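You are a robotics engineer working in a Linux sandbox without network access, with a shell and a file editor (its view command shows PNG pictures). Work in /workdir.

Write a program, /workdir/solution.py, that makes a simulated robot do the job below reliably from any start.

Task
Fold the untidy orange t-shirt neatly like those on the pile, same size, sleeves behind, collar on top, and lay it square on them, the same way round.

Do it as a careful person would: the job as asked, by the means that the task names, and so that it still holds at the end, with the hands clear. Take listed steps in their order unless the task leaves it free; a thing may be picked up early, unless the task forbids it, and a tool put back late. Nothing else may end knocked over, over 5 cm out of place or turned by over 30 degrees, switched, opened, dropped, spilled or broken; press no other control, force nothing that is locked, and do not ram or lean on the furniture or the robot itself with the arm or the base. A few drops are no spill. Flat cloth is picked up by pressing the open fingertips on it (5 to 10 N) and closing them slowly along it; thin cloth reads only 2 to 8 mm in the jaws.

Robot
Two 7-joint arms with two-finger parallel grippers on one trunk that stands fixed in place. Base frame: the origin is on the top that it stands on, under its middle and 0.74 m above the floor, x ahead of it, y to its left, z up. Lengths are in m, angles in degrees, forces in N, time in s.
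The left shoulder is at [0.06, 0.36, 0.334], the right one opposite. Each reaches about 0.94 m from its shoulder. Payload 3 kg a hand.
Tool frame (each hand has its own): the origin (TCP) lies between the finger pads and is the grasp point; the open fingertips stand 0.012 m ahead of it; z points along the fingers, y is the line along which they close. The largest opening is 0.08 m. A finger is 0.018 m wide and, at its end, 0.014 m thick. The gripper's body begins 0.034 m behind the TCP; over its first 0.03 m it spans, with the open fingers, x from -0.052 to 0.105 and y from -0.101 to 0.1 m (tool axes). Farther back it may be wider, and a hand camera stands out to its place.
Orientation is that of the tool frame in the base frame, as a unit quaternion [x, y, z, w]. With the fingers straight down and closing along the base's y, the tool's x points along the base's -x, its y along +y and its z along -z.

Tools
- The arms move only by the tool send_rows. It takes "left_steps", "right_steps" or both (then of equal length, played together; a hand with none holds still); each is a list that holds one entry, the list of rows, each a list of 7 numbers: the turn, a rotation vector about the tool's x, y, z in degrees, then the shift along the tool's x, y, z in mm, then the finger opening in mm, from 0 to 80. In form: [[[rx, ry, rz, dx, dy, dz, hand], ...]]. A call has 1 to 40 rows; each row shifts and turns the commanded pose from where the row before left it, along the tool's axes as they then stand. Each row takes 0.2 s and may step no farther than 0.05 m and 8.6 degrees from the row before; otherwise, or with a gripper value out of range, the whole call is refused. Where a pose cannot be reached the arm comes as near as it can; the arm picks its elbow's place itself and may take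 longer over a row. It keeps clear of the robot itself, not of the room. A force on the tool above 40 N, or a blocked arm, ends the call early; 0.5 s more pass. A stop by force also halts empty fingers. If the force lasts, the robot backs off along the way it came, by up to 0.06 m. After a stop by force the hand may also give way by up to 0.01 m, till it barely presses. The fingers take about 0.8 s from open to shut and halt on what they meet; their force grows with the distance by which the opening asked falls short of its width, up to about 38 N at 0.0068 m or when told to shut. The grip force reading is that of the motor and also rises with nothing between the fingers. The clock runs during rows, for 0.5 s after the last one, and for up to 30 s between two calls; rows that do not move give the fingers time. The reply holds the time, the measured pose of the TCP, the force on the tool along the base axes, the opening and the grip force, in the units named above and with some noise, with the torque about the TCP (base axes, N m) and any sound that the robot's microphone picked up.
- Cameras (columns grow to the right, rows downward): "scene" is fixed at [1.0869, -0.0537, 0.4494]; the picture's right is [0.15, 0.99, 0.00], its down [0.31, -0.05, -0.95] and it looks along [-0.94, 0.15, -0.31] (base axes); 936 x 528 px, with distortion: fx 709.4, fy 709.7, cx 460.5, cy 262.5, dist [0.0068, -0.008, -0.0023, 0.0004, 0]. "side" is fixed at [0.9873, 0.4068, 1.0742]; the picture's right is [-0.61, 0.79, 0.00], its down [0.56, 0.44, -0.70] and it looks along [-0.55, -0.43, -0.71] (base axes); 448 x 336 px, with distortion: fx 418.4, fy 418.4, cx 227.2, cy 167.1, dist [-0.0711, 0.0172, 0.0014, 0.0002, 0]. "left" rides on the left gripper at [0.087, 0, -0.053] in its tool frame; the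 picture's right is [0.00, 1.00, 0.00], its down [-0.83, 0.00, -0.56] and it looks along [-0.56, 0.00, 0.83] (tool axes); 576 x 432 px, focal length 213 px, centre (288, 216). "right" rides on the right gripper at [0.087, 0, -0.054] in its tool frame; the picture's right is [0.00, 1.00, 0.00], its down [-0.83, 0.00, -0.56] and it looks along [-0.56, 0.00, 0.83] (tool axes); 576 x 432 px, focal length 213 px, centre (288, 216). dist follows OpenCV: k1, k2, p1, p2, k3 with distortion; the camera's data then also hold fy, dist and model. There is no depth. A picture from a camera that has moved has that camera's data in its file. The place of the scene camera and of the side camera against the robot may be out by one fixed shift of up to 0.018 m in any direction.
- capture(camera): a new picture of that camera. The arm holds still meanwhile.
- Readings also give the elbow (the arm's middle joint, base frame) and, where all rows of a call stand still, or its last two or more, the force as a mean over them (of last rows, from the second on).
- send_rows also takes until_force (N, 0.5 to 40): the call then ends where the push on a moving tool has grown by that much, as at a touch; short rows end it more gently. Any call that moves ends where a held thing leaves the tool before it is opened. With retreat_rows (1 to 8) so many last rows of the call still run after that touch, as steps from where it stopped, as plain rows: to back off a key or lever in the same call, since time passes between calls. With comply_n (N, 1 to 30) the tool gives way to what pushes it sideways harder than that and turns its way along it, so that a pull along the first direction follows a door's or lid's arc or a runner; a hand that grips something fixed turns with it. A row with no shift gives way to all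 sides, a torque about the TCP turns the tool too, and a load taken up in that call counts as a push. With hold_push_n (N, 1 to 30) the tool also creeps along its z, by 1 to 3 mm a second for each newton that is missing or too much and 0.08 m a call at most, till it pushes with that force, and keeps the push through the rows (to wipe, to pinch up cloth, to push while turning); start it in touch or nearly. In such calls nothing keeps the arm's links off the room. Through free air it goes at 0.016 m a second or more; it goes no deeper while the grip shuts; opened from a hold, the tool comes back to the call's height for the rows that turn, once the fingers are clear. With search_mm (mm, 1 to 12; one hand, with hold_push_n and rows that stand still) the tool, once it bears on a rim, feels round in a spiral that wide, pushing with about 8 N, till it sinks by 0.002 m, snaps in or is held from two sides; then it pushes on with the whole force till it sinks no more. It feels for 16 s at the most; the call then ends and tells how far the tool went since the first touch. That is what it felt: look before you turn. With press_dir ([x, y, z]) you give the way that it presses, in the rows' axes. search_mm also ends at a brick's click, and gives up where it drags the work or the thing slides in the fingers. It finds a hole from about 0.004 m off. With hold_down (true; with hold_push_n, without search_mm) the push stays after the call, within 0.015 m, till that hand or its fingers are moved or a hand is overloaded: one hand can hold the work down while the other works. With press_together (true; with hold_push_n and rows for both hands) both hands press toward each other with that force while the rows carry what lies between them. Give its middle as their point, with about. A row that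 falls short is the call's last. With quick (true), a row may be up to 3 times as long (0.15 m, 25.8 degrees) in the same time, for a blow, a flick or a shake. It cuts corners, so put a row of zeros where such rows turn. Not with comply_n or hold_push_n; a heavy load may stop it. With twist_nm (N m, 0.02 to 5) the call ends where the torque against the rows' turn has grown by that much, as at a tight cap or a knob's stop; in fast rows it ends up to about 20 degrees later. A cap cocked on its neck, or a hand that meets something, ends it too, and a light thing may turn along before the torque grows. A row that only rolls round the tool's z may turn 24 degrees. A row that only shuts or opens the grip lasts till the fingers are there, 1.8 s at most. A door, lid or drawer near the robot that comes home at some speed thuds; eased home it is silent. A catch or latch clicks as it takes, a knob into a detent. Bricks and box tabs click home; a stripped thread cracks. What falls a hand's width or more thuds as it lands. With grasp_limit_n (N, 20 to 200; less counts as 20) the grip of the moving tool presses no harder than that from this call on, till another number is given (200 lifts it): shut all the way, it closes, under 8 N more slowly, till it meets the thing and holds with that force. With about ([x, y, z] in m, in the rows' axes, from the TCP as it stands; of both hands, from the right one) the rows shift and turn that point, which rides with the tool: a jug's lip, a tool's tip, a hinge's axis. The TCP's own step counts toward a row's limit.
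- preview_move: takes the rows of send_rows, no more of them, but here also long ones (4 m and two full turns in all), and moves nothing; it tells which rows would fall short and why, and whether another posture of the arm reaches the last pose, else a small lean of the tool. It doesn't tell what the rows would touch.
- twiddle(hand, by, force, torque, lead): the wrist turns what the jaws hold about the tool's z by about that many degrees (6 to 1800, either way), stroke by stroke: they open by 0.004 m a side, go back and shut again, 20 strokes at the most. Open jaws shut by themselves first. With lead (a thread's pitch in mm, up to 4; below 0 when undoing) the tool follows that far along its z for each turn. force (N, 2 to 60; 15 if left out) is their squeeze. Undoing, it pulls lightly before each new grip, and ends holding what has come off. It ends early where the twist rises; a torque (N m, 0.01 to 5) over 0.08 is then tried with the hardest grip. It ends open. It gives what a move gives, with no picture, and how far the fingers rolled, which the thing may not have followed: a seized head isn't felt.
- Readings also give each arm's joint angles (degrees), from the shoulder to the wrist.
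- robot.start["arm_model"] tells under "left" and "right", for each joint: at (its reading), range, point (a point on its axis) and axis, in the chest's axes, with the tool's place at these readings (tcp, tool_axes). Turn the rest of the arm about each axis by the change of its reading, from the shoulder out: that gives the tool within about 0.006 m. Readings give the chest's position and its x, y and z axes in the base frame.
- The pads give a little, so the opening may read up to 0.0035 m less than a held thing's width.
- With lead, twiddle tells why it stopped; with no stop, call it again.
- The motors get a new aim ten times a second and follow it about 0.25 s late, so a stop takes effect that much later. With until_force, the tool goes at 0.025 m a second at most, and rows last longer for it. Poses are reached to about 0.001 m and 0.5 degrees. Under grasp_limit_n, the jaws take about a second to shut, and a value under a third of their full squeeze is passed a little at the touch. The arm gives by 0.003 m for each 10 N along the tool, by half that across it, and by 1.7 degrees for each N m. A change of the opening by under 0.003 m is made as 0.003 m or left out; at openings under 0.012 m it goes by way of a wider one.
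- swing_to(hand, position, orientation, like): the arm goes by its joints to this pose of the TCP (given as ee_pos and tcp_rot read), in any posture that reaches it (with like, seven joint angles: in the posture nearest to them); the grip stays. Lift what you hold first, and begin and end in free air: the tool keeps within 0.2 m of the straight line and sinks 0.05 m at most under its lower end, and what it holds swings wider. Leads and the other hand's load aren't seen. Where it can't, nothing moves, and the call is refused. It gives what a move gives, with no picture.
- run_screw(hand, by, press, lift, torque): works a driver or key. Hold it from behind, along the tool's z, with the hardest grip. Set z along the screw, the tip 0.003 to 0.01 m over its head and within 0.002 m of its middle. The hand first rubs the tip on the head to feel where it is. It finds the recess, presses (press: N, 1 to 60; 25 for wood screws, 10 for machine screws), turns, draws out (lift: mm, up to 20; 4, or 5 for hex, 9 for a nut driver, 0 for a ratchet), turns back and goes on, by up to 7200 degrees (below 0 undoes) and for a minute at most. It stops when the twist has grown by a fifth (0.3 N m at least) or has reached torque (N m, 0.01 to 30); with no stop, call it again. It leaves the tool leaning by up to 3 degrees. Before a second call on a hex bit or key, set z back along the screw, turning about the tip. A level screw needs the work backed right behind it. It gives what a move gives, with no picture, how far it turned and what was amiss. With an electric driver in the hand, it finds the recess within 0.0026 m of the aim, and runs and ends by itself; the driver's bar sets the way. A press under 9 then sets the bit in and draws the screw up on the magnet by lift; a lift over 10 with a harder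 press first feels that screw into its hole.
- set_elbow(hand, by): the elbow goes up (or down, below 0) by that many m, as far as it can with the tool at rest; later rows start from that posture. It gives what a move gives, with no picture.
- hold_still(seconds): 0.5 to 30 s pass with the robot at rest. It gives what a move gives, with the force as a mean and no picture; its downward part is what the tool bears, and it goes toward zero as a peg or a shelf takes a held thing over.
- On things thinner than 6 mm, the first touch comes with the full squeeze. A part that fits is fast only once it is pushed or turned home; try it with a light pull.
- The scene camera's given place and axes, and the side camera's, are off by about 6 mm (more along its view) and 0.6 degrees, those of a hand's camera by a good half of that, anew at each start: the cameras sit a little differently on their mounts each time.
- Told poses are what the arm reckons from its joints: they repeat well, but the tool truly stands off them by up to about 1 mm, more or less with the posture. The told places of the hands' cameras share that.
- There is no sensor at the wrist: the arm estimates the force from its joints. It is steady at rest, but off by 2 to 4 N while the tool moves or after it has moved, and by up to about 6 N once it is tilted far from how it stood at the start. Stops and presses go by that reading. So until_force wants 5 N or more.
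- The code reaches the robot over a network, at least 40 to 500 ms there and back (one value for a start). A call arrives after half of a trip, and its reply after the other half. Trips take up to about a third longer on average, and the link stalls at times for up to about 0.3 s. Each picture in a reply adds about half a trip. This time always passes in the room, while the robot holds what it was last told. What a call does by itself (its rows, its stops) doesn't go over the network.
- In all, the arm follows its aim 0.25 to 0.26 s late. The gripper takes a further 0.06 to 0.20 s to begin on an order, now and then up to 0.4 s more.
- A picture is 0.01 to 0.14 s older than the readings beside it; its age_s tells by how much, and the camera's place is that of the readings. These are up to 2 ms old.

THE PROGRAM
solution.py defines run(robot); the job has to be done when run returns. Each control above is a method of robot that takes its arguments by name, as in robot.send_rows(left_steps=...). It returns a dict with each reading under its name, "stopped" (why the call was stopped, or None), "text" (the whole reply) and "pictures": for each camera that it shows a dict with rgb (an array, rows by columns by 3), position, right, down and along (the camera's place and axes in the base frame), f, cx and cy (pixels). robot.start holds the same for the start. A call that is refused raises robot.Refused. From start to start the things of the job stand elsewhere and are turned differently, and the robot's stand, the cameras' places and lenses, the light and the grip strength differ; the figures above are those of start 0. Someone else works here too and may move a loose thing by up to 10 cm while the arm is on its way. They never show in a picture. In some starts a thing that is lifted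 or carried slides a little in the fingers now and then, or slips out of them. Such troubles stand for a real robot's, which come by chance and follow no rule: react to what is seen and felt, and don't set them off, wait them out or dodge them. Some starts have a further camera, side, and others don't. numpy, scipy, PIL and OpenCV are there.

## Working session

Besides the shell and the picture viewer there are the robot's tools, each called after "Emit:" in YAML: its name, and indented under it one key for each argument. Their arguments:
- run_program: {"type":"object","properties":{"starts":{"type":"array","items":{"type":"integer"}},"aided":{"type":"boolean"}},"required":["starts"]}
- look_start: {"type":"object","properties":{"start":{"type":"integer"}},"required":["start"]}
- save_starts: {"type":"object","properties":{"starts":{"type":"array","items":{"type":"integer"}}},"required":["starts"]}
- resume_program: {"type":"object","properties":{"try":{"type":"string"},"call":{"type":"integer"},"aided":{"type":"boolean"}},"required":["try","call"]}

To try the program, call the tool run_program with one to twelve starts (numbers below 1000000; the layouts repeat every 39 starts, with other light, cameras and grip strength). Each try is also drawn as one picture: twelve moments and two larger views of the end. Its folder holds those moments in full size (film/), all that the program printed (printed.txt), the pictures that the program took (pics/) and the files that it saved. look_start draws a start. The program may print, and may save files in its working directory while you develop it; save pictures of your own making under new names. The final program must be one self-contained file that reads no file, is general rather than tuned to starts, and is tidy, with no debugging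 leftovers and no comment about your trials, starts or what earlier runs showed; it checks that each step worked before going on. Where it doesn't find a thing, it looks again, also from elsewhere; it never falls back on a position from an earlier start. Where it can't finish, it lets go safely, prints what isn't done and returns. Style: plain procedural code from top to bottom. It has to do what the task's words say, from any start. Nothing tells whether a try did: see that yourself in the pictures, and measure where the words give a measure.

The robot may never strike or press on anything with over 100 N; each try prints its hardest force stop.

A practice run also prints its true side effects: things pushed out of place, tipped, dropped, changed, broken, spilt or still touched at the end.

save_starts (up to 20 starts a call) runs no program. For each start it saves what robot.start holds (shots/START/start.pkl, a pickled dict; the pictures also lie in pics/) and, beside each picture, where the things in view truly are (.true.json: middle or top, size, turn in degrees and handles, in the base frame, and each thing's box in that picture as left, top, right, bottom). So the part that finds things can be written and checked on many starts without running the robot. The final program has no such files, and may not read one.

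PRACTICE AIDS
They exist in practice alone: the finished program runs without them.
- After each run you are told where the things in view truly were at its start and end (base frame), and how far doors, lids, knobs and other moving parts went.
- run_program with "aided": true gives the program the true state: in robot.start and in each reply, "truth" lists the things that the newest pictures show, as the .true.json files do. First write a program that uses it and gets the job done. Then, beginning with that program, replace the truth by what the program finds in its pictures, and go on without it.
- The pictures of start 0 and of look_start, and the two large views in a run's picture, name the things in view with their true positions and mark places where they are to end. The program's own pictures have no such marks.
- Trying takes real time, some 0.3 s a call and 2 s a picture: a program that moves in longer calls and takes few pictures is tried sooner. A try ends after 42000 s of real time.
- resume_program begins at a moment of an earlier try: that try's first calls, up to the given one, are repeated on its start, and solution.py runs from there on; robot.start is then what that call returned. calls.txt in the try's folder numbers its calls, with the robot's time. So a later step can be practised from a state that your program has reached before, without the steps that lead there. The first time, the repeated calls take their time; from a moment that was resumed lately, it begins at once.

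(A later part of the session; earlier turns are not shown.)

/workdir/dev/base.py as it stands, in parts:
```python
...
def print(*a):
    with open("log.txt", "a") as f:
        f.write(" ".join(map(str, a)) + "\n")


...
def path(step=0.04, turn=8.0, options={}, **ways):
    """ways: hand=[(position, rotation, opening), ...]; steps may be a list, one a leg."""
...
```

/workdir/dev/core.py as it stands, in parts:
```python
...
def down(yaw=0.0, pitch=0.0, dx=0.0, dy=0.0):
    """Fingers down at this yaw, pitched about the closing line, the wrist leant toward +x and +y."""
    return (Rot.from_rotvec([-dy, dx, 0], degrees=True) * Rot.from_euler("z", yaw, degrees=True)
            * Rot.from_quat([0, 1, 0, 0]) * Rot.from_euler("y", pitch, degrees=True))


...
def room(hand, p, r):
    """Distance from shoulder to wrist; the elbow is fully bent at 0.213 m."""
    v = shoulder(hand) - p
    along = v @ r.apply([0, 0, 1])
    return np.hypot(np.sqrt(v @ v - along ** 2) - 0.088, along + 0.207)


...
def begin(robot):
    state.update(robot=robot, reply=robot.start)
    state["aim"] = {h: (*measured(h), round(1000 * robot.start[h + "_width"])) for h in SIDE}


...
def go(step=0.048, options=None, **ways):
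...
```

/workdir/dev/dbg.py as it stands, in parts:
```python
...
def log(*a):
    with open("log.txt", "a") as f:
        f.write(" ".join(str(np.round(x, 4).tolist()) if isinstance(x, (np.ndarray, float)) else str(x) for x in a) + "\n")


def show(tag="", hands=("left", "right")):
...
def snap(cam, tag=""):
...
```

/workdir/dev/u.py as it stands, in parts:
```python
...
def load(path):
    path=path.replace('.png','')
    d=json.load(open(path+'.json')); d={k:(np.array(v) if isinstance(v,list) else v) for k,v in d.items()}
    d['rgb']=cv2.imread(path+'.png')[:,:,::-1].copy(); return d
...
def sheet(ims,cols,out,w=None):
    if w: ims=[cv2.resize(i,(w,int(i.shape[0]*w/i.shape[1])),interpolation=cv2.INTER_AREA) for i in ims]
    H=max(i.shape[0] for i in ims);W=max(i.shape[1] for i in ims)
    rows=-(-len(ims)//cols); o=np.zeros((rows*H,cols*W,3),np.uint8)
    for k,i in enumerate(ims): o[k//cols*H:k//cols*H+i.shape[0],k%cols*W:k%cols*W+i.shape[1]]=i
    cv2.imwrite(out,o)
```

View /workdir/v/b.png

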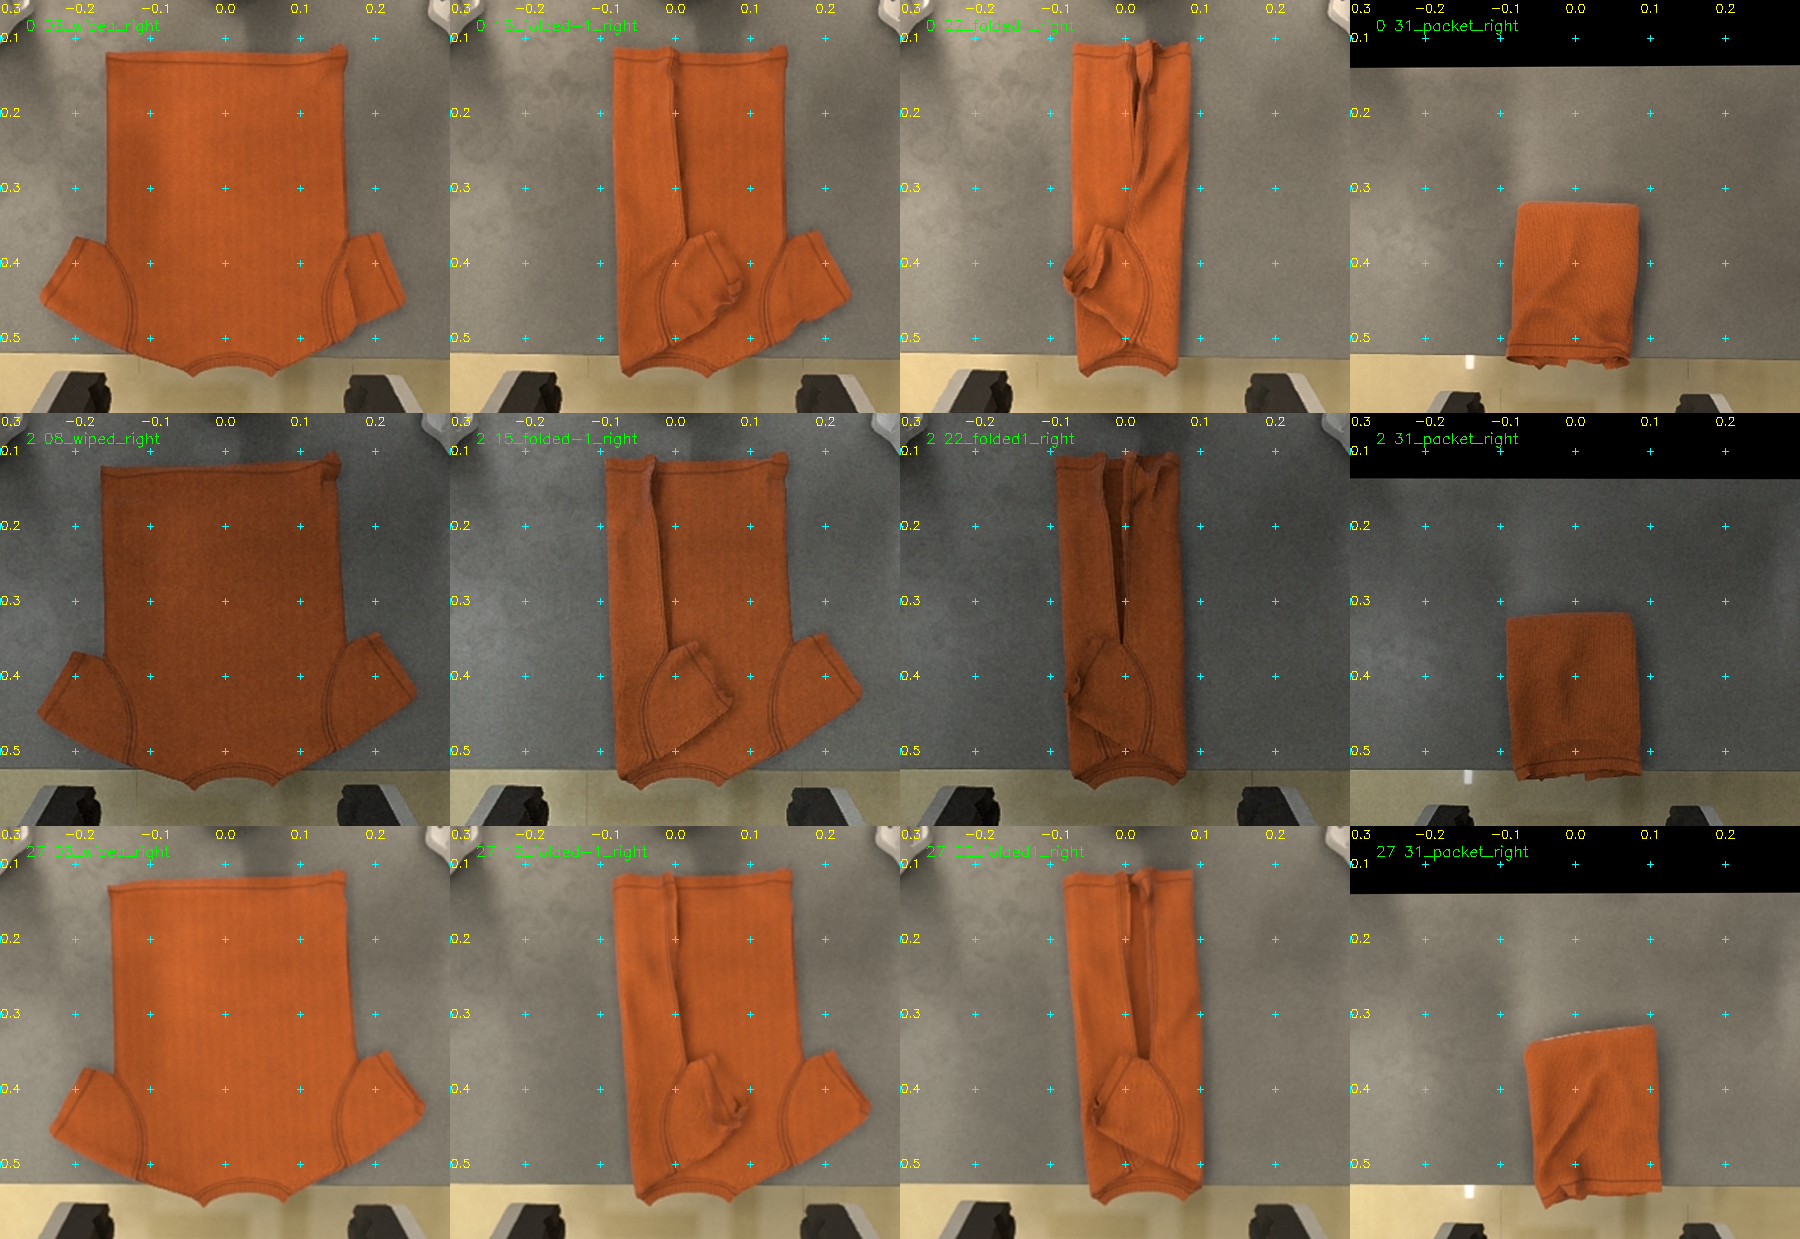

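View /workdir/v/a.png

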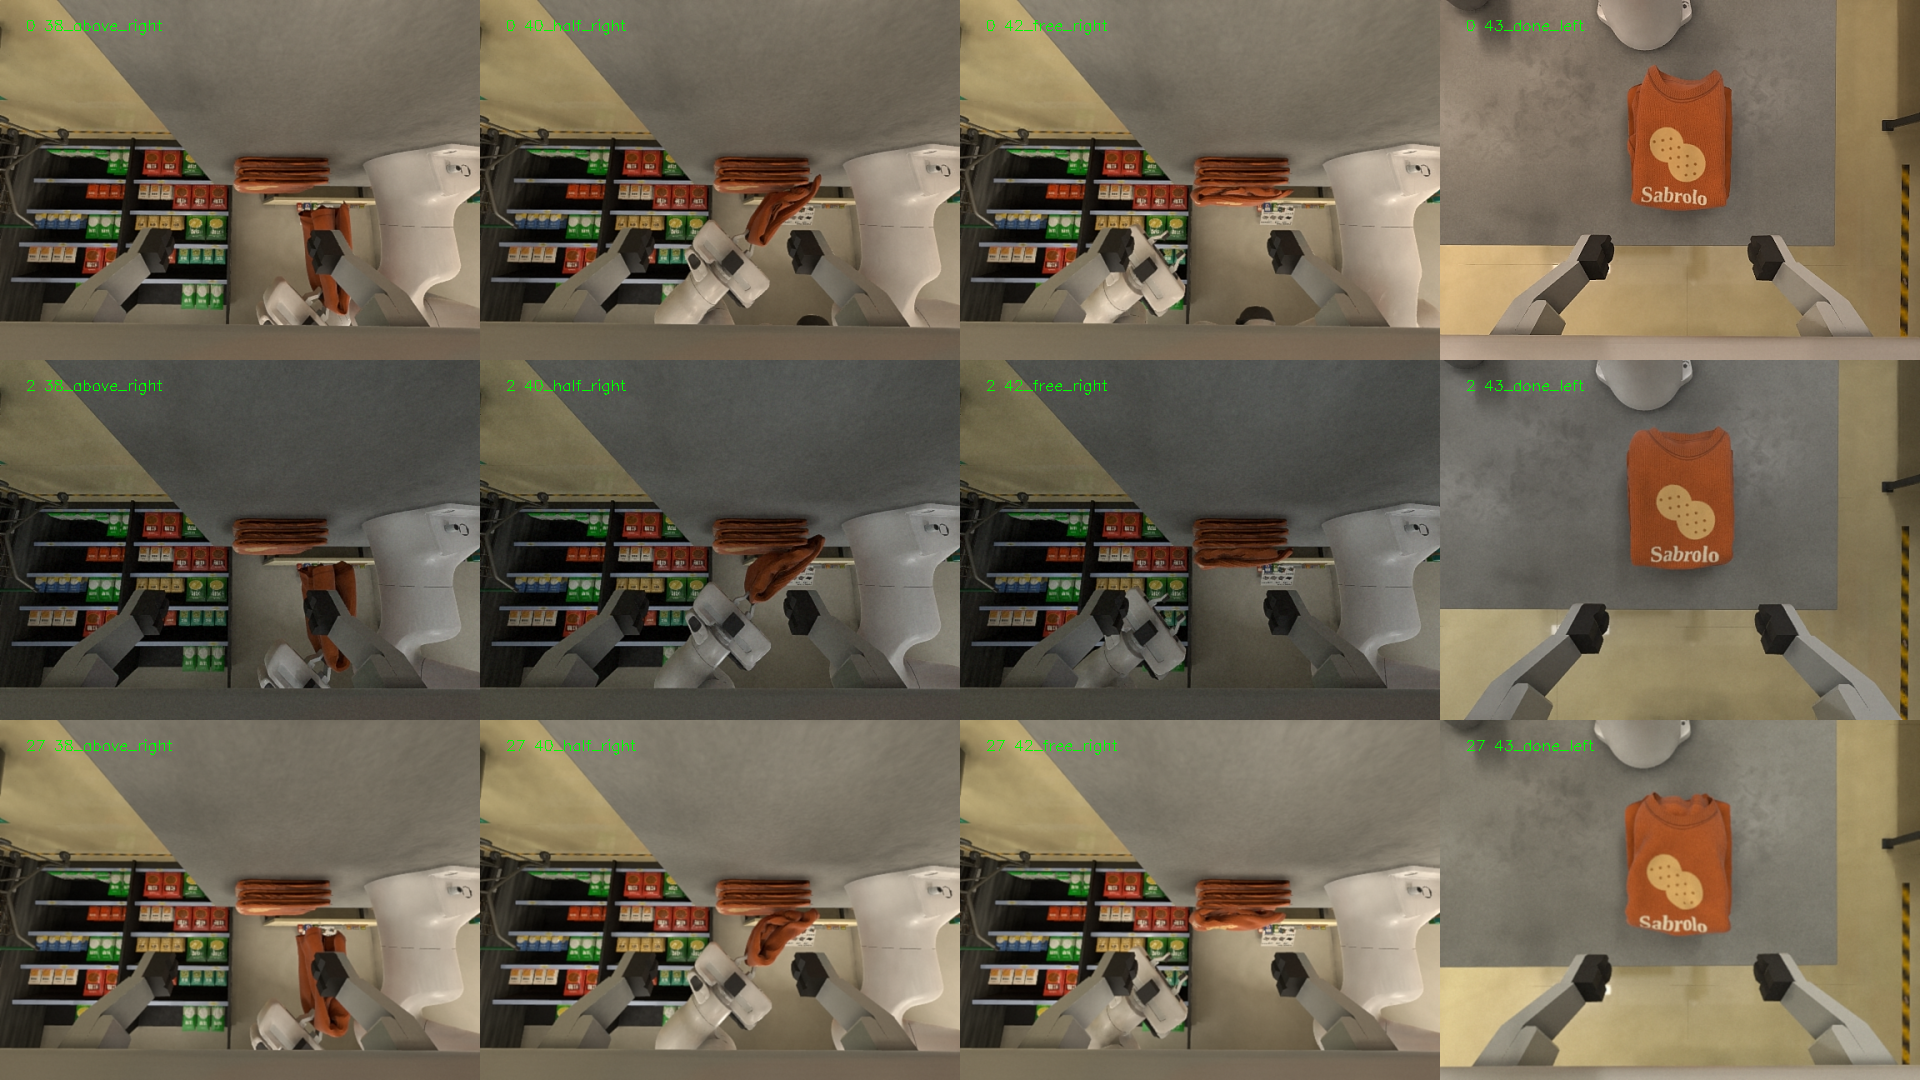

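```bash
cd /workdir; cat > dev/p4.py <<'EOF'

def view(x, y, z, yaw=0, dx=0, dy=0):
    r = down(yaw, 34, dx, dy)
    return [x, y, z] - r.apply([0.087, 0, -0.053]), r, 80


def run(robot):
    begin(robot)
    try:
        go(right=[([0.45, -0.42, 0.30], down(0, 20), 80)])
        for k, v in enumerate([(0.37, 0.42, 0.36), (0.36, 0.30, 0.36, 70), (0.33, 0.20, 0.36, -80), (0.42, 0.2, 0.34, 0, 25), (0.3, 0.1, 0.34, -60, 0, -20), (0.37, 0.0, 0.33), (0.30, 0.0, 0.33, -90), (0.28, 0.0, 0.22, -90)]):
            go(left=[view(*v)])
            show("v%d" % k, ["left"])
            snap("left", "v%d" % k)
    except Exception:
        show("FAILED")
        log(traceback.format_exc()[-700:])
EOF
cat dev/core.py dev/dbg.py dev/p4.py > solution.py; python3 - <<'EOF'
exec(open('/workdir/solution.py').read())
print(down(0,34).apply([0.087,0,-0.053]), down(0,34).apply([-0.56,0,0.83]))
for v in [(0.37, 0.42, 0.36), (0.36, 0.30, 0.36, 70), (0.33, 0.20, 0.36, -80), (0.42, 0.2, 0.34, 0, 25), (0.3, 0.1, 0.34, -60, 0, -20), (0.37, 0.0, 0.33), (0.30, 0.0, 0.33, -90), (0.28, 0.0, 0.22, -90)]:
    p,r,_=view(*v); print(v,p.round(3),room('left',p,r).round(3), (p-0.207*r.apply([0,0,1])).round(2))
EOF
```

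```text
[-0.04248904  0.          0.09258877] [ 1.30930750e-04  0.00000000e+00 -1.00124921e+00]
(0.37, 0.42, 0.36) [0.412 0.42  0.267] 0.427 [0.53 0.42 0.44]
(0.36, 0.3, 0.36, 70) [0.375 0.34  0.267] 0.309 [0.41 0.45 0.44]
(0.33, 0.2, 0.36, -80) [0.337 0.158 0.267] 0.384 [0.36 0.04 0.44]
(0.42, 0.2, 0.34, 0, 25) [0.419 0.2   0.238] 0.517 [0.6  0.2  0.34]
(0.3, 0.1, 0.34, -60, 0, -20) [0.321 0.097 0.24 ] 0.477 [ 0.38 -0.06  0.37]
(0.37, 0.0, 0.33) [0.412 0.    0.237] 0.524 [0.53 0.   0.41]
(0.3, 0.0, 0.33, -90) [ 0.3   -0.042  0.237] 0.509 [ 0.3  -0.16  0.41]
(0.28, 0.0, 0.22, -90) [ 0.28  -0.042  0.127] 0.488 [ 0.28 -0.16  0.3 ]
```

```bash
cd /workdir; sed -i 's/for k, v in enumerate(.*/for k, v in enumerate([(0.40, 0.42, 0.42), (0.38, 0.30, 0.42, 70), (0.36, 0.10, 0.42, 70), (0.45, 0.2, 0.40, 0, 25), (0.35, 0.25, 0.42, -80), (0.33, -0.1, 0.42, -80), (0.42, -0.1, 0.42), (0.42, 0.0, 0.42)]):/' dev/p4.py; cat dev/core.py dev/dbg.py dev/p4.py > solution.py; python3 dev/fake.py 0 | tail -3
```

```text
    l [0.4624, 0.0, 0.3274] e [-0.1, 0.0, -0.0] F [0.0, 0.0, 0.0] w 0.08 0.0 [5, -4, 2, 122, 0, 61, 7]
    text: ['']
```

Emit:
run_program:
  starts: [3,5,6,8,9,13,18,19,21,24,28,33]
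  aided: true

```text
start 3: the program ran to its end; ended at 17 s after 12 calls; force stops 0; side effects: none; picture: runs/011_start3/film.png
truly, at the start (base frame, m): orange t-shirt middle [0.251, -0.003, 0.006], its own corners (two of the hem, then the upper outer ends) [[0.229, -0.061, 0.013], [0.176, 0.256, 0.013], [0.23, -0.023, 0.017], [0.333, -0.016, 0.021]], the middle of its top edge [0.199, -0.183, 0.002], 60% lying open; folded orange t-shirt middle [0.323, 0.432, 0.052], turned 90.0 degrees; folded orange t-shirt middle [0.31, 0.433, 0.031], turned 91.0 degrees; folded orange t-shirt middle [0.319, 0.43, 0.01], turned 89.0 degrees
truly, at the end (base frame, m): orange t-shirt middle [0.251, -0.003, 0.006], its own corners (two of the hem, then the upper outer ends) [[0.229, -0.061, 0.013], [0.176, 0.256, 0.013], [0.23, -0.023, 0.017], [0.333, -0.016, 0.021]], the middle of its top edge [0.199, -0.183, 0.002], 60% lying open

start 5: the program ran to its end; ended at 15 s after 12 calls; force stops 0; side effects: none; picture: runs/011_start5/film.png
truly, at the start (base frame, m): orange t-shirt middle [0.233, -0.03, 0.006], its own corners (two of the hem, then the upper outer ends) [[0.212, -0.088, 0.013], [0.155, 0.228, 0.013], [0.213, -0.05, 0.017], [0.315, -0.042, 0.021]], the middle of its top edge [0.183, -0.211, 0.002], 60% lying open; folded orange t-shirt middle [0.323, 0.382, 0.052], turned 90.0 degrees; folded orange t-shirt middle [0.31, 0.383, 0.031], turned 91.0 degrees; folded orange t-shirt middle [0.319, 0.38, 0.01], turned 89.0 degrees
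truly, at the end (base frame, m): orange t-shirt middle [0.233, -0.03, 0.006], its own corners (two of the hem, then the upper outer ends) [[0.212, -0.088, 0.013], [0.155, 0.228, 0.013], [0.213, -0.05, 0.017], [0.315, -0.042, 0.021]], the middle of its top edge [0.183, -0.211, 0.002], 60% lying open

start 6: the program ran to its end; ended at 16 s after 12 calls; force stops 0; side effects: none; picture: runs/011_start6/film.png
truly, at the start (base frame, m): orange t-shirt middle [0.241, -0.038, 0.006], its own corners (two of the hem, then the upper outer ends) [[0.219, -0.096, 0.013], [0.166, 0.221, 0.013], [0.22, -0.058, 0.017], [0.323, -0.051, 0.021]], the middle of its top edge [0.189, -0.218, 0.002], 60% lying open; folded orange t-shirt middle [0.323, 0.432, 0.052], turned 90.0 degrees; folded orange t-shirt middle [0.31, 0.433, 0.031], turned 91.0 degrees; folded orange t-shirt middle [0.319, 0.43, 0.01], turned 89.0 degrees
truly, at the end (base frame, m): orange t-shirt middle [0.241, -0.038, 0.006], its own corners (two of the hem, then the upper outer ends) [[0.219, -0.096, 0.013], [0.166, 0.221, 0.013], [0.22, -0.058, 0.017], [0.323, -0.051, 0.021]], the middle of its top edge [0.189, -0.218, 0.002], 60% lying open

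start 8: the program ran to its end; ended at 17 s after 12 calls; force stops 0; side effects: none; picture: runs/011_start8/film.png
truly, at the start (base frame, m): orange t-shirt middle [0.221, -0.012, 0.006], its own corners (two of the hem, then the upper outer ends) [[0.191, -0.066, 0.013], [0.183, 0.255, 0.013], [0.197, -0.028, 0.017], [0.299, -0.036, 0.021]], the middle of its top edge [0.144, -0.183, 0.002], 60% lying open; folded orange t-shirt middle [0.323, 0.432, 0.052], turned 90.0 degrees; folded orange t-shirt middle [0.31, 0.433, 0.031], turned 91.0 degrees; folded orange t-shirt middle [0.319, 0.43, 0.01], turned 89.0 degrees
truly, at the end (base frame, m): orange t-shirt middle [0.221, -0.012, 0.006], its own corners (two of the hem, then the upper outer ends) [[0.191, -0.066, 0.013], [0.183, 0.255, 0.013], [0.197, -0.028, 0.017], [0.299, -0.036, 0.021]], the middle of its top edge [0.144, -0.183, 0.002], 60% lying open

start 9: the program ran to its end; ended at 15 s after 12 calls; force stops 0; side effects: none; picture: runs/011_start9/film.png
truly, at the start (base frame, m): orange t-shirt middle [0.247, -0.031, 0.006], its own corners (two of the hem, then the upper outer ends) [[0.241, -0.093, 0.013], [0.103, 0.198, 0.013], [0.232, -0.055, 0.017], [0.328, -0.021, 0.021]], the middle of its top edge [0.245, -0.218, 0.002], 60% lying open; folded orange t-shirt middle [0.323, 0.432, 0.052], turned 90.0 degrees; folded orange t-shirt middle [0.31, 0.433, 0.031], turned 91.0 degrees; folded orange t-shirt middle [0.319, 0.43, 0.01], turned 89.0 degrees
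truly, at the end (base frame, m): orange t-shirt middle [0.247, -0.031, 0.006], its own corners (two of the hem, then the upper outer ends) [[0.241, -0.093, 0.013], [0.103, 0.198, 0.013], [0.232, -0.055, 0.017], [0.328, -0.021, 0.021]], the middle of its top edge [0.245, -0.218, 0.002], 60% lying open

start 13: the program ran to its end; ended at 16 s after 12 calls; force stops 0; side effects: none; picture: runs/011_start13/film.png
truly, at the start (base frame, m): orange t-shirt middle [0.221, -0.02, 0.006], its own corners (two of the hem, then the upper outer ends) [[0.176, -0.062, 0.013], [0.268, 0.246, 0.013], [0.194, -0.028, 0.017], [0.288, -0.067, 0.021]], the middle of its top edge [0.095, -0.158, 0.002], 60% lying open; folded orange t-shirt middle [0.323, 0.432, 0.052], turned 90.0 degrees; folded orange t-shirt middle [0.31, 0.433, 0.031], turned 91.0 degrees; folded orange t-shirt middle [0.319, 0.43, 0.01], turned 89.0 degrees
truly, at the end (base frame, m): orange t-shirt middle [0.221, -0.02, 0.006], its own corners (two of the hem, then the upper outer ends) [[0.176, -0.062, 0.013], [0.268, 0.246, 0.013], [0.194, -0.028, 0.017], [0.288, -0.067, 0.021]], the middle of its top edge [0.095, -0.158, 0.002], 60% lying open

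start 18: the program ran to its end; ended at 15 s after 12 calls; force stops 0; side effects: none; picture: runs/011_start18/film.png
truly, at the start (base frame, m): orange t-shirt middle [0.305, -0.117, 0.006], its own corners (two of the hem, then the upper outer ends) [[0.292, -0.178, 0.013], [0.187, 0.126, 0.013], [0.287, -0.14, 0.017], [0.387, -0.117, 0.021]], the middle of its top edge [0.283, -0.303, 0.002], 60% lying open; folded orange t-shirt middle [0.323, 0.332, 0.052], turned 90.0 degrees; folded orange t-shirt middle [0.31, 0.333, 0.031], turned 91.0 degrees
truly, at the end (base frame, m): orange t-shirt middle [0.305, -0.117, 0.006], its own corners (two of the hem, then the upper outer ends) [[0.292, -0.178, 0.013], [0.187, 0.126, 0.013], [0.287, -0.14, 0.017], [0.387, -0.117, 0.021]], the middle of its top edge [0.283, -0.303, 0.002], 60% lying open

start 19: the program ran to its end; ended at 22 s after 12 calls; force stops 0; side effects: none; picture: runs/011_start19/film.png
truly, at the start (base frame, m): orange t-shirt middle [0.266, 0.005, 0.006], its own corners (two of the hem, then the upper outer ends) [[0.224, -0.041, 0.013], [0.291, 0.274, 0.013], [0.239, -0.006, 0.017], [0.337, -0.037, 0.021]], the middle of its top edge [0.152, -0.144, 0.002], 60% lying open; folded orange t-shirt middle [0.323, 0.432, 0.052], turned 90.0 degrees; folded orange t-shirt middle [0.31, 0.433, 0.031], turned 91.0 degrees; folded orange t-shirt middle [0.319, 0.43, 0.01], turned 89.0 degrees
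truly, at the end (base frame, m): orange t-shirt middle [0.266, 0.005, 0.006], its own corners (two of the hem, then the upper outer ends) [[0.224, -0.041, 0.013], [0.291, 0.274, 0.013], [0.239, -0.006, 0.017], [0.337, -0.037, 0.021]], the middle of its top edge [0.152, -0.144, 0.002], 60% lying open

start 21: the program ran to its end; ended at 19 s after 12 calls; force stops 0; side effects: none; picture: runs/011_start21/film.png
truly, at the start (base frame, m): orange t-shirt middle [0.225, 0.024, 0.006], its own corners (two of the hem, then the upper outer ends) [[0.222, -0.038, 0.013], [0.073, 0.247, 0.013], [0.211, -0.001, 0.017], [0.306, 0.037, 0.021]], the middle of its top edge [0.231, -0.163, 0.002], 60% lying open; folded orange t-shirt middle [0.273, 0.482, 0.052], turned 90.0 degrees; folded orange t-shirt middle [0.26, 0.483, 0.031], turned 91.0 degrees; folded orange t-shirt middle [0.269, 0.48, 0.01], turned 89.0 degrees
truly, at the end (base frame, m): orange t-shirt middle [0.225, 0.024, 0.006], its own corners (two of the hem, then the upper outer ends) [[0.222, -0.038, 0.013], [0.073, 0.247, 0.013], [0.211, -0.001, 0.017], [0.306, 0.037, 0.021]], the middle of its top edge [0.231, -0.163, 0.002], 60% lying open

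start 24: the program ran to its end; ended at 16 s after 12 calls; force stops 0; side effects: none; picture: runs/011_start24/film.png
truly, at the start (base frame, m): orange t-shirt middle [0.284, -0.006, 0.006], its own corners (two of the hem, then the upper outer ends) [[0.271, -0.067, 0.013], [0.166, 0.237, 0.013], [0.266, -0.029, 0.017], [0.366, -0.006, 0.021]], the middle of its top edge [0.262, -0.192, 0.002], 60% lying open; folded orange t-shirt middle [0.323, 0.432, 0.052], turned 90.0 degrees; folded orange t-shirt middle [0.31, 0.433, 0.031], turned 91.0 degrees; folded orange t-shirt middle [0.319, 0.43, 0.01], turned 89.0 degrees
truly, at the end (base frame, m): orange t-shirt middle [0.284, -0.006, 0.006], its own corners (two of the hem, then the upper outer ends) [[0.271, -0.067, 0.013], [0.166, 0.237, 0.013], [0.266, -0.029, 0.017], [0.366, -0.006, 0.021]], the middle of its top edge [0.262, -0.192, 0.002], 60% lying open

start 28: the program ran to its end; ended at 16 s after 12 calls; force stops 0; side effects: none; picture: runs/011_start28/film.png
truly, at the start (base frame, m): orange t-shirt middle [0.249, -0.083, 0.006], its own corners (two of the hem, then the upper outer ends) [[0.215, -0.134, 0.013], [0.235, 0.187, 0.013], [0.224, -0.097, 0.017], [0.326, -0.114, 0.021]], the middle of its top edge [0.158, -0.246, 0.002], 60% lying open
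truly, at the end (base frame, m): orange t-shirt middle [0.249, -0.083, 0.006], its own corners (two of the hem, then the upper outer ends) [[0.215, -0.134, 0.013], [0.235, 0.187, 0.013], [0.224, -0.097, 0.017], [0.326, -0.114, 0.021]], the middle of its top edge [0.158, -0.246, 0.002], 60% lying open

start 33: the program ran to its end; ended at 18 s after 12 calls; force stops 0; side effects: none; picture: runs/011_start33/film.png
truly, at the start (base frame, m): orange t-shirt middle [0.307, 0.033, 0.006], its own corners (two of the hem, then the upper outer ends) [[0.281, -0.023, 0.013], [0.248, 0.297, 0.013], [0.285, 0.015, 0.017], [0.387, 0.015, 0.021]], the middle of its top edge [0.243, -0.143, 0.002], 60% lying open; folded orange t-shirt middle [0.323, 0.432, 0.052], turned 90.0 degrees; folded orange t-shirt middle [0.31, 0.433, 0.031], turned 91.0 degrees; folded orange t-shirt middle [0.319, 0.43, 0.01], turned 89.0 degrees
truly, at the end (base frame, m): orange t-shirt middle [0.307, 0.033, 0.006], its own corners (two of the hem, then the upper outer ends) [[0.281, -0.023, 0.013], [0.248, 0.297, 0.013], [0.285, 0.015, 0.017], [0.387, 0.015, 0.021]], the middle of its top edge [0.243, -0.143, 0.002], 60% lying open
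```

```bash
cd /workdir; grep -l FAILED runs/011*/log.txt; python3 dev/s.py 011 13,18 'v._left' 4 440; cp -r runs/011_* keep/ ; rm -rf keep/011*/film keep/011*/pics
```

```text
runs/011_start13/log.txt
runs/011_start18/log.txt
runs/011_start19/log.txt
runs/011_start21/log.txt
runs/011_start24/log.txt
runs/011_start28/log.txt
runs/011_start3/log.txt
runs/011_start33/log.txt
runs/011_start5/log.txt
runs/011_start6/log.txt
runs/011_start8/log.txt
runs/011_start9/log.txt
10
```

View /workdir/v/a.png

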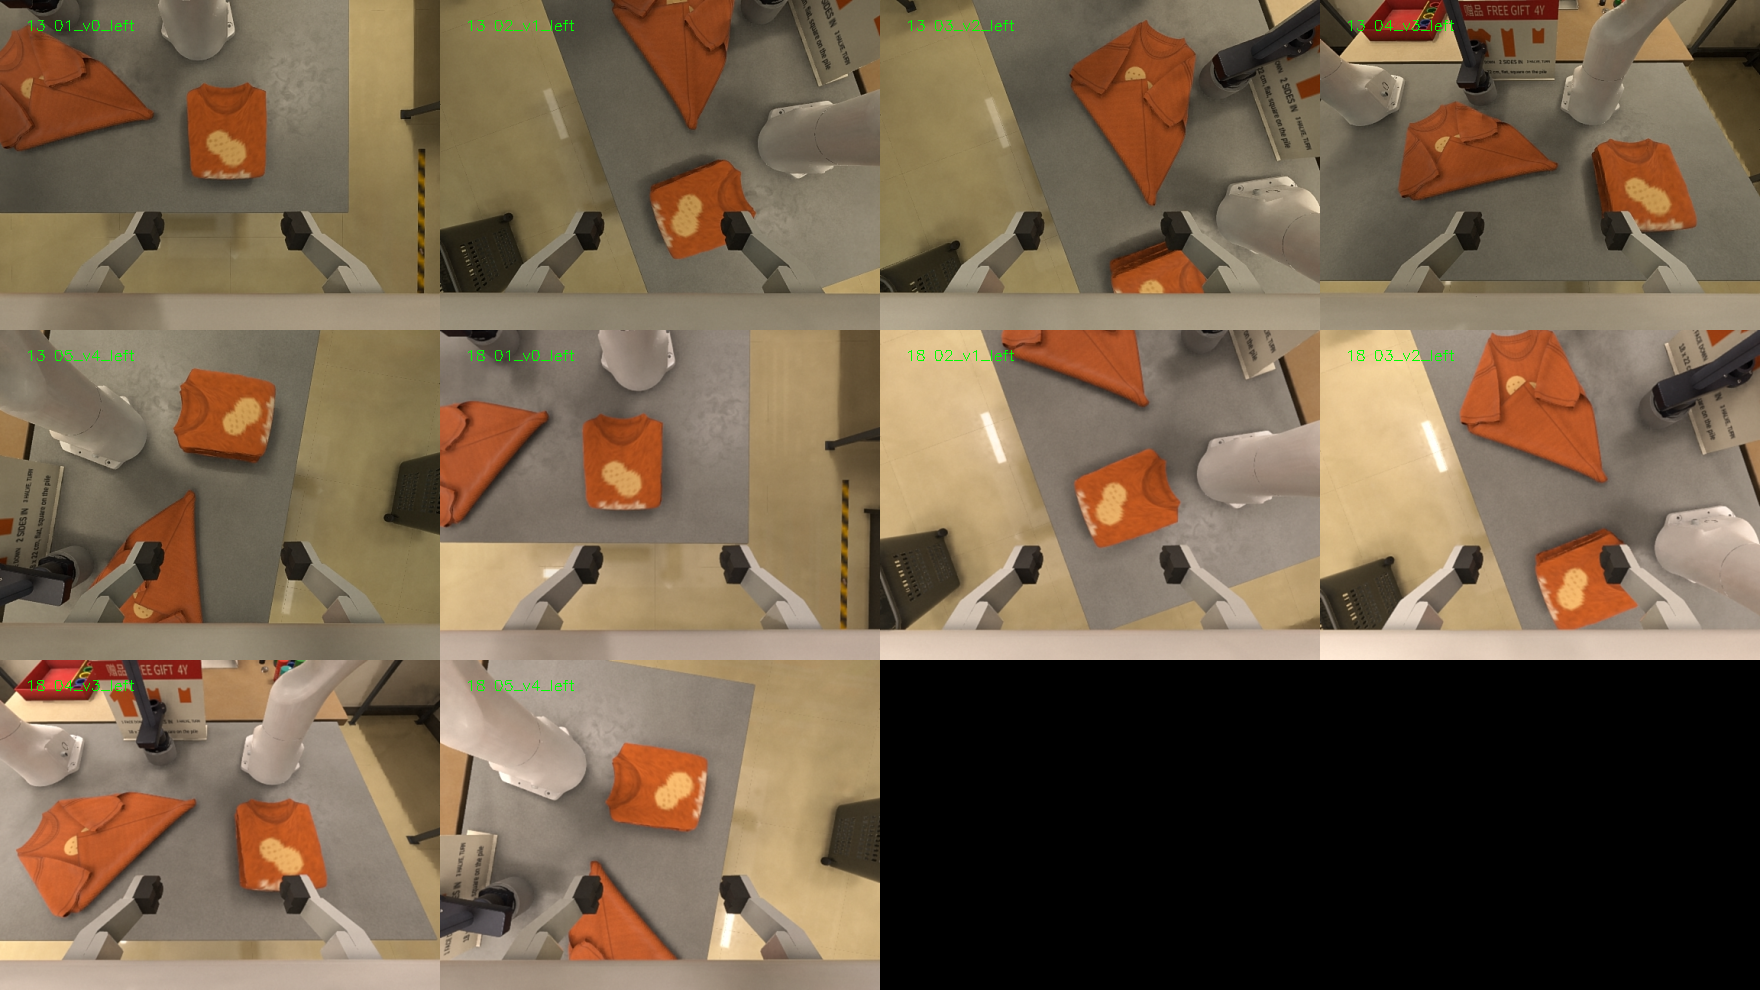

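```bash
cd /workdir; tail -22 runs/011_start13/log.txt | cut -c1-330
```

```text
    l [0.4421, 0.42, 0.3267] e [-0.4, 0.0, -0.7] F [0.4, 0.6, 0.0] w 0.0799 0.0 [-2, -6, -5, 124, -4, 95, -6]
    truth {'centre': [0.221, -0.02, 0.006], 'top_z': 0.021, 'own_corners': [[0.176, -0.062, 0.013], [0.268, 0.246, 0.013], [0.194, -0.028, 0.017], [0.288, -0.067, 0.021]], 'lies_open': 0.6, 'neck': [0.095, -0.158, 0.002]}
# v1 t=5.9 real=18 
    l [0.394, 0.3398, 0.3272] e [-0.5, -0.1, -0.2] F [-0.5, 1.9, 0.5] w 0.0799 0.0 [-8, -27, -4, 148, 27, 80, 49]
# v2 t=7.7 real=24 
    l [0.3738, 0.1401, 0.3269] e [-0.7, 0.2, -0.5] F [-0.8, 2.1, -0.2] w 0.0799 0.1 [6, -30, 14, 151, 45, 68, 67]
# v3 t=10.5 real=31 
    l [0.4496, 0.2004, 0.2982] e [0.2, 0.4, 0.1] F [-1.6, 2.1, 0.4] w 0.0799 0.3 [6, 17, 9, 105, 13, 115, 16]
# v4 t=13.4 real=39 
    l [0.3575, 0.2081, 0.3271] e [0.1, -0.1, -0.3] F [0.2, 2.3, 0.2] w 0.0799 0.1 [19, -23, 19, 142, -16, 85, -40]
# FAILED t=15.8 real=46 
    l [0.3383, -0.1187, 0.3269] e [0.0, 0.0, 0.0] F [-0.4, 2.9, -0.5] w 0.0799 0.1 [37, 27, 34, 85, -20, 106, -8]
    r [0.4497, -0.4199, 0.2994] e [-0.3, 0.1, -0.6] F [-1.5, -0.6, -1.4] w 0.0799 0.1 [0, -12, -7, 135, -4, 77, -6]
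    text: ['left hand out of reach, approached as far as the arm can: row 8 (row 8: the arm would meet the other arm; short by 0.025 m and 0.0 degrees)']
Traceback (most recent call last):
  File "solution.py", line 171, in run
    go(left=[view(*v)])
    ~~^^^^^^^^^^^^^^^^^
  File "solution.py", line 106, in go
    raise Trouble(reply["stopped"] or "a pose is out of reach")
<run_path>.Trouble: a pose is out of reach
```

```bash
cd /workdir; cat > dev/t1.py <<'EOF'
import sys;sys.path.insert(0,'/workdir/dev')
from u import *
from scipy.spatial.transform import Rotation as Rot
from scipy.optimize import least_squares
CORNER=np.array([0.0,-0.48]);GRID=0.001
def unit(v): return np.array(v,float)/np.linalg.norm(v)
def lens(pic,mount):
    axes=np.array([pic['right'],pic['down'],pic['along']])
    return pic['position']+mount[:3]@axes, Rot.from_rotvec(mount[3:]).as_matrix()@axes
def plan(pic,z,mount=np.zeros(6)):
    pos,axes=lens(pic,mount)
    x,y=np.meshgrid(CORNER[0]+GRID*np.arange(660),CORNER[1]+GRID*np.arange(1200),indexing='ij')
    d=(np.stack([x,y,x*0+z],-1)-pos)@axes.T
    uv=(pic['f']*d[...,:2]/np.maximum(d[...,2:],1e-3)+[pic['cx']-0.5,pic['cy']-0.5]).astype(np.float32)
    return cv2.GaussianBlur(cv2.remap(pic['rgb'],uv,None,cv2.INTER_LINEAR).astype(np.float32),(0,0),1.2)
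def orange(im):
    r,g,b=cv2.split(im+2)
    rough=(g<0.66*r)&(b<0.55*r)
    core=cv2.erode(rough.astype(np.uint8),np.ones((9,9))).astype(np.float32)
    level=cv2.blur((r-g)*core,(61,61))/(cv2.blur(core,(61,61))+1e-4)
    return (rough&(r-g>0.55*level)).astype(np.uint8)
def shapes(mask,least):
    cs=cv2.findContours(mask,cv2.RETR_EXTERNAL,cv2.CHAIN_APPROX_NONE)[0]
    return [c[:,0,::-1]*GRID+CORNER for c in sorted(cs,key=cv2.contourArea,reverse=True) if cv2.contourArea(c)*GRID**2>least]
def cen(c):
    m=cv2.moments((c*1000).astype(np.float32)); return np.array([m['m10'],m['m01']])/m['m00']/1000
def area(c): return cv2.contourArea((c*1000).astype(np.float32))/1e6
def fill(c,sh):
    return cv2.fillPoly(np.zeros(sh[:2],np.uint8),[np.round((c-CORNER)[:,::-1]/GRID).astype(np.int32)],1)
def prints(im,c):
    inside=cv2.erode(fill(c,im.shape),np.ones((7,7)))
    q=im[...,1]/(im[...,0]+2); base=np.median(q[inside>0]); top=np.percentile(q[inside>0],99.5)
    return shapes(((q>(base+top)/2)&(inside>0)).astype(np.uint8),0.00003)
if __name__=='__main__':
  res={}
  for d in sorted(glob.glob('/workdir/keep/011*')):
    pics=[load(f) for f in sorted(glob.glob(d+'/s0*.png'))]
    tr=list(pics[0]['truth']); sh=[t for t in tr if t['name']=='orange t-shirt'][0]; pl=max((t for t in tr if t['name']!='orange t-shirt'),key=lambda t:t['centre'][2])
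    H2=np.array(sh['own_corners'][1]); P=np.array(pl['centre'])
    rays=[];tips=[]
    for p in pics:
        im=plan(p,0.06); cs=shapes(orange(im),0.005); c=min(cs,key=lambda c:np.linalg.norm(cen(c)-P[:2])); b=prints(im,c)
        _,ax=lens(p,np.zeros(6))
        rays.append(unit(ax@(np.r_[cen(b[0]),0.06]-p['position'])) if b else None)
        im=plan(p,0.013); c=np.vstack(shapes(orange(im),0.002)); c=c[np.linalg.norm(c-H2[:2],axis=1)<0.03]
        u=unit(H2[:2]-np.array(sh['centre'][:2])); s=c@u; tip=c[s>s.max()-0.003].mean(0)
        tips.append(unit(ax@(np.r_[tip,0.013]-p['position'])))
    for name,use,usetip in (('none',[0],0),('0134',[0,1,3,4],0),('014',[0,1,4],0),('0134+tip',[0,1,3,4],1)):
        def cost(x):
            o=[x[:3]/0.004,x[3:6]/0.006]
            for i in use:
                pos,ax=lens(pics[i],x[:6]); o.append(np.cross(rays[i]@ax,x[6:9]-pos)/0.0005)
                if usetip: o.append(np.cross(tips[i]@ax,np.r_[x[9:11],0.013]-pos)/0.001)
            if name=='none': o+=[x[:6]*1e5,[(x[8]-0.06)*1e5]]
            return np.concatenate(o)
        r=least_squares(cost,np.r_[np.zeros(6),P,H2[:2]],x_scale=0.001); x=r.x
        e=[]
        for i in (0,2,3):
            pos,ax=lens(pics[i],x[:6]); v=tips[i]@ax; e.append((pos+v*(0.013-pos[2])/v[2]-H2)[:2])
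        res.setdefault(name,[]).append(np.r_[x[6:9]-P*[1,1,0],np.ravel(e)]*1000)
        if name=='0134': print(d[-8:],np.round(x[:3]*1000,1),np.round(np.degrees(x[3:6]),2),np.round(res[name][-1],1),round(r.cost,1))
  for n,v in res.items(): print(n,np.mean(v,0).round(1),np.std(v,0).round(1))
EOF
python3 dev/t1.py
```

```text
_start13 [-2.1  1.  -3.2] [-0.14  0.18 -0.11] [41.8 -1.2 54.3  5.9 -0.8  4.9 -4.8  6.1 -3.3] 1.1
_start18 [  4.6   8.9 -19.5] [-1.67  1.63 -1.69] [ 41.8  -1.2  95.  -17.7 -16.6   7.1  -0.7  -4.1  -7.7] 311.1
_start19 [-0.6 -3.4 -3.1] [-0.27  0.04 -0.24] [42.  -1.5 55.7  7.7 -2.3  4.9 -4.1  6.3 -4. ] 1.3
_start21 [ 25.6  14.5 -29.1] [-2.88  1.08  3.43] [ 43.3   7.8  96.9 -29.4 -28.5 -36.6  -6.4 -29.7   8. ] 259.0
_start24 [-0.8 -4.3 -2.9] [-0.23 -0.17  0.43] [41.8 -1.6 53.9  8.9  1.3  7.8 -1.6  8.6 -0.8] 2.5
_start28 [  16.8   23.6 -125.1] [-3.28  4.53 -3.52] [  45.4   -9.6  238.1  -92.8 -110.2   -6.1    7.   -22.7  -31.9] 1523.8
1_start3 [ 2.1 -0.8  3. ] [-0.12  0.03  0.17] [41.2 -0.9 57.2  7.7  0.6  6.3 -0.9  5.8 -0. ] 0.8
_start33 [ 2.9 -4.4  3.4] [-0.14 -0.12  0.06] [42.5 -1.5 56.7  8.5 -1.8  8.3 -3.3  8.9 -3.1] 1.5
1_start5 [  10.    15.8 -168.6] [-2.5   2.63 -2.99] [  44.8   -8.2  270.  -134.5  -89.   -45.4   48.3  -52.4   -1.1] 1596.0
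1_start6 [-2.3  2.   3. ] [0.1  0.16 0.23] [41.8 -1.5 54.6 10.8  0.9  7.5 -2.1 10.2 -1.7] 1.0
1_start8 [ 3.1 -0.5  4.3] [ 0.09 -0.13  0.15] [41.7 -1.4 55.1  7.2 -0.9  5.5 -2.   5.5 -1.3] 1.2
1_start9 [-0.7  1.4  2.2] [0.11 0.   0.31] [42.9 -1.2 58.   9.5  2.7  6.5  0.5  7.6  1. ] 0.8
none [43.1 -1.1 60.   8.5  0.5  6.4 -0.2  8.1 -0.9] [3.3 2.6 0.  4.  4.4 3.6 3.4 4.3 3. ]
0134 [ 42.6  -1.8  95.4 -17.3 -20.4  -2.4   2.5  -4.2  -3.8] [ 1.2  4.1 72.7 45.5 36.7 17.7 14.2 19.2  9.2]
014 [41.5 -0.5 56.6  8.1 -1.1  3.5 -3.4  5.4 -0.6] [1.4 2.6 4.9 1.9 4.7 9.2 5.9 6.1 2.5]
0134+tip [42.5 -2.6 90.  -6.7 -7.3 -0.7  5.3  2.5 -0.1] [ 1.2  5.2 61.8 25.1 11.2 12.5 18.6  7.7  5.6]
```

```bash
cd /workdir; cat > dev/t2.py <<'EOF'
from t1 import *
def line(c):
    vx,vy,x,y=cv2.fitLine(c.astype(np.float32),cv2.DIST_HUBER,0.001,1e-5,1e-5).ravel(); return np.array([x,y],float),np.array([vx,vy],float)
def cross(a,b): return a[...,0]*b[...,1]-a[...,1]*b[...,0]
rows=[];ims=[]
for f in sorted(glob.glob('/workdir/keep/010*/s02*.png')):
    p=load(f); sh=[t for t in p['truth'] if t['name']=='orange t-shirt'][0]; H=np.array(sh['own_corners'])[:,:2]
    im=plan(p,0.008); cs=shapes(orange(im),0.02); c=max(cs,key=area); m=cen(c)
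    tip=c[np.argmax(np.linalg.norm(c-m,axis=1))]; w=unit(m-tip); s=(c-tip)@w; t=cross(w,c-tip); r=np.linalg.norm(c-tip,axis=1)
    ed=[]
    for sg in (1,-1):
        a,d=line(c[(sg*t>0)&(r>0.04)&(r<0.17)]); d=d*np.sign(d@w)
        near=c[(abs(cross(d,c-a))<0.005)&(r>0.04)]; a,d=line(near); d=d*np.sign(d@w); ed.append((len(near),a,d,((near-tip)@d).max()))
    (_,a,d,L),(_,a2,d2,L2)=sorted(ed,key=lambda e:-e[0])
    X=a+d*cross(a2-a,d2)/cross(d,d2)
    u=unit(H[1]-H[0]); n=np.array([u[1],-u[0]]); ang=lambda a,b: np.degrees(np.arctan2(cross(a,b),a@b))
    b=prints(im,c); B=cen(b[0])
    fr=lambda q:[(q-H[1])@u*1000,(q-H[1])@n*1000]
    rows.append([area(c)*1e4,L*100,L2*100,ang(d,d2),ang(d,-u),ang(unit(B-tip),-u),ang(w,-u),np.linalg.norm(B-tip)*1000,np.linalg.norm(m-tip)*1000,*fr(tip),*fr(X),*fr(B),*fr(m),area(b[0])*1e4,area(b[1])*1e4 if len(b)>1 else 0]); print(f[-30:-20],np.round(rows[-1],1))
    v=im[...,::-1].astype(np.uint8).copy(); px=lambda q:tuple(np.round((q-CORNER)[::-1]/GRID).astype(int))
    for q in (H[0],H[1],H[0]+0.015*u+0.014*n,H[1]-0.014*u+0.005*n): cv2.circle(v,px(q),2,(0,255,0),-1)
    for q in c: v[px(q)[::-1]]=(255,255,255)
    x,y=px(m); ims.append(cv2.resize(v[max(0,y-120):y+120,x-150:x+330],None,fx=1.8,fy=1.8))
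np.set_printoptions(suppress=True,linewidth=200)
print(np.mean(rows,0).round(2));print(np.std(rows,0).round(2))
sheet(ims[:4],2,'/workdir/v/a.png')
EOF
cd dev; python3 -c "
import numpy as np; np.set_printoptions(suppress=True,linewidth=200); exec(open('t2.py').read())"
```

```text
010_start0 [ 862.5   38.2   20.2  -60.9  -29.4   -3.4   -2.7  340.4  273.6    6.4    5.8   -0.9   10.  -333.4   25.7 -266.9   18.7   15.4    1.6]
010_start1 [ 880.2   40.    20.4  -60.8  -30.3   -4.7   -4.2  345.1  277.1   10.2   -5.1    2.9    1.4 -333.8   23.  -266.2   14.9   15.6    1.7]
10_start13 [ 878.8   40.1   20.5  -60.8  -29.8   -4.2   -3.4  343.7  276.3    5.1   -0.5   -2.1    4.2 -337.7   24.6 -270.8   15.9   15.8    1.5]
10_start16 [ 887.1   40.2   20.9  -61.2  -29.8   -4.2   -3.4  346.4  278.8   10.2    2.1    0.5    8.3 -335.3   27.3 -268.1   18.7   16.1    1.6]
010_start2 [ 855.3   39.3   20.5  -61.   -29.7   -4.1   -3.4  340.2  273.2   -0.5    3.1   -8.9    9.  -339.9   27.4 -273.3   19.2   14.9    1.3]
10_start21 [ 893.4   40.5   21.1  -61.1  -30.    -4.8   -4.3  350.3  282.5   14.    -5.1    2.1    4.5 -335.1   24.5 -267.7   16.2   17.1    1.7]
10_start22 [ 835.2   39.1   20.   -60.8  -30.4   -5.    -4.3  335.2  269.8   -5.7    1.   -13.1    7.2 -339.7   30.2 -274.8   21.1   14.9    1.4]
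10_start27 [ 861.2   39.8   20.4  -60.5  -29.2   -4.3   -3.8  341.7  275.     6.8    5.2   -1.2   14.1 -333.9   31.  -267.7   23.6   16.1    1.7]
10_start30 [ 908.6   40.8   21.   -60.5  -30.    -4.4   -4.   350.5  281.8    8.1   -0.1    0.8    6.7 -341.4   26.6 -273.    19.4   16.8    1.7]
10_start35 [ 869.5   40.2   20.8  -61.1  -29.6   -4.8   -4.2  344.9  277.7   10.3   -3.2   -0.6    7.  -333.3   25.7 -266.6   17.3   16.     1.5]
10_start38 [ 833.    37.5   20.2  -61.6  -30.8   -4.7   -3.8  334.3  269.    -9.9    2.   -18.8    6.3 -343.    29.2 -278.2   19.8   14.8    1.4]
010_start4 [ 847.2   37.9   19.8  -61.1  -30.1   -4.1   -3.6  337.3  270.7   -2.9   -0.6   -9.7    4.8 -339.4   23.6 -273.1   16.3   15.     1.5]
[ 867.66   39.46   20.49  -60.95  -29.93   -4.39   -3.75  342.5   275.46    4.33    0.38   -4.09    6.95 -337.16   26.57 -270.54   18.41   15.71    1.57]
[22.17  1.04  0.38  0.28  0.42  0.43  0.46  5.1   4.22  7.08  3.43  6.58  3.11  3.3   2.46  3.74  2.36  0.73  0.13]
```

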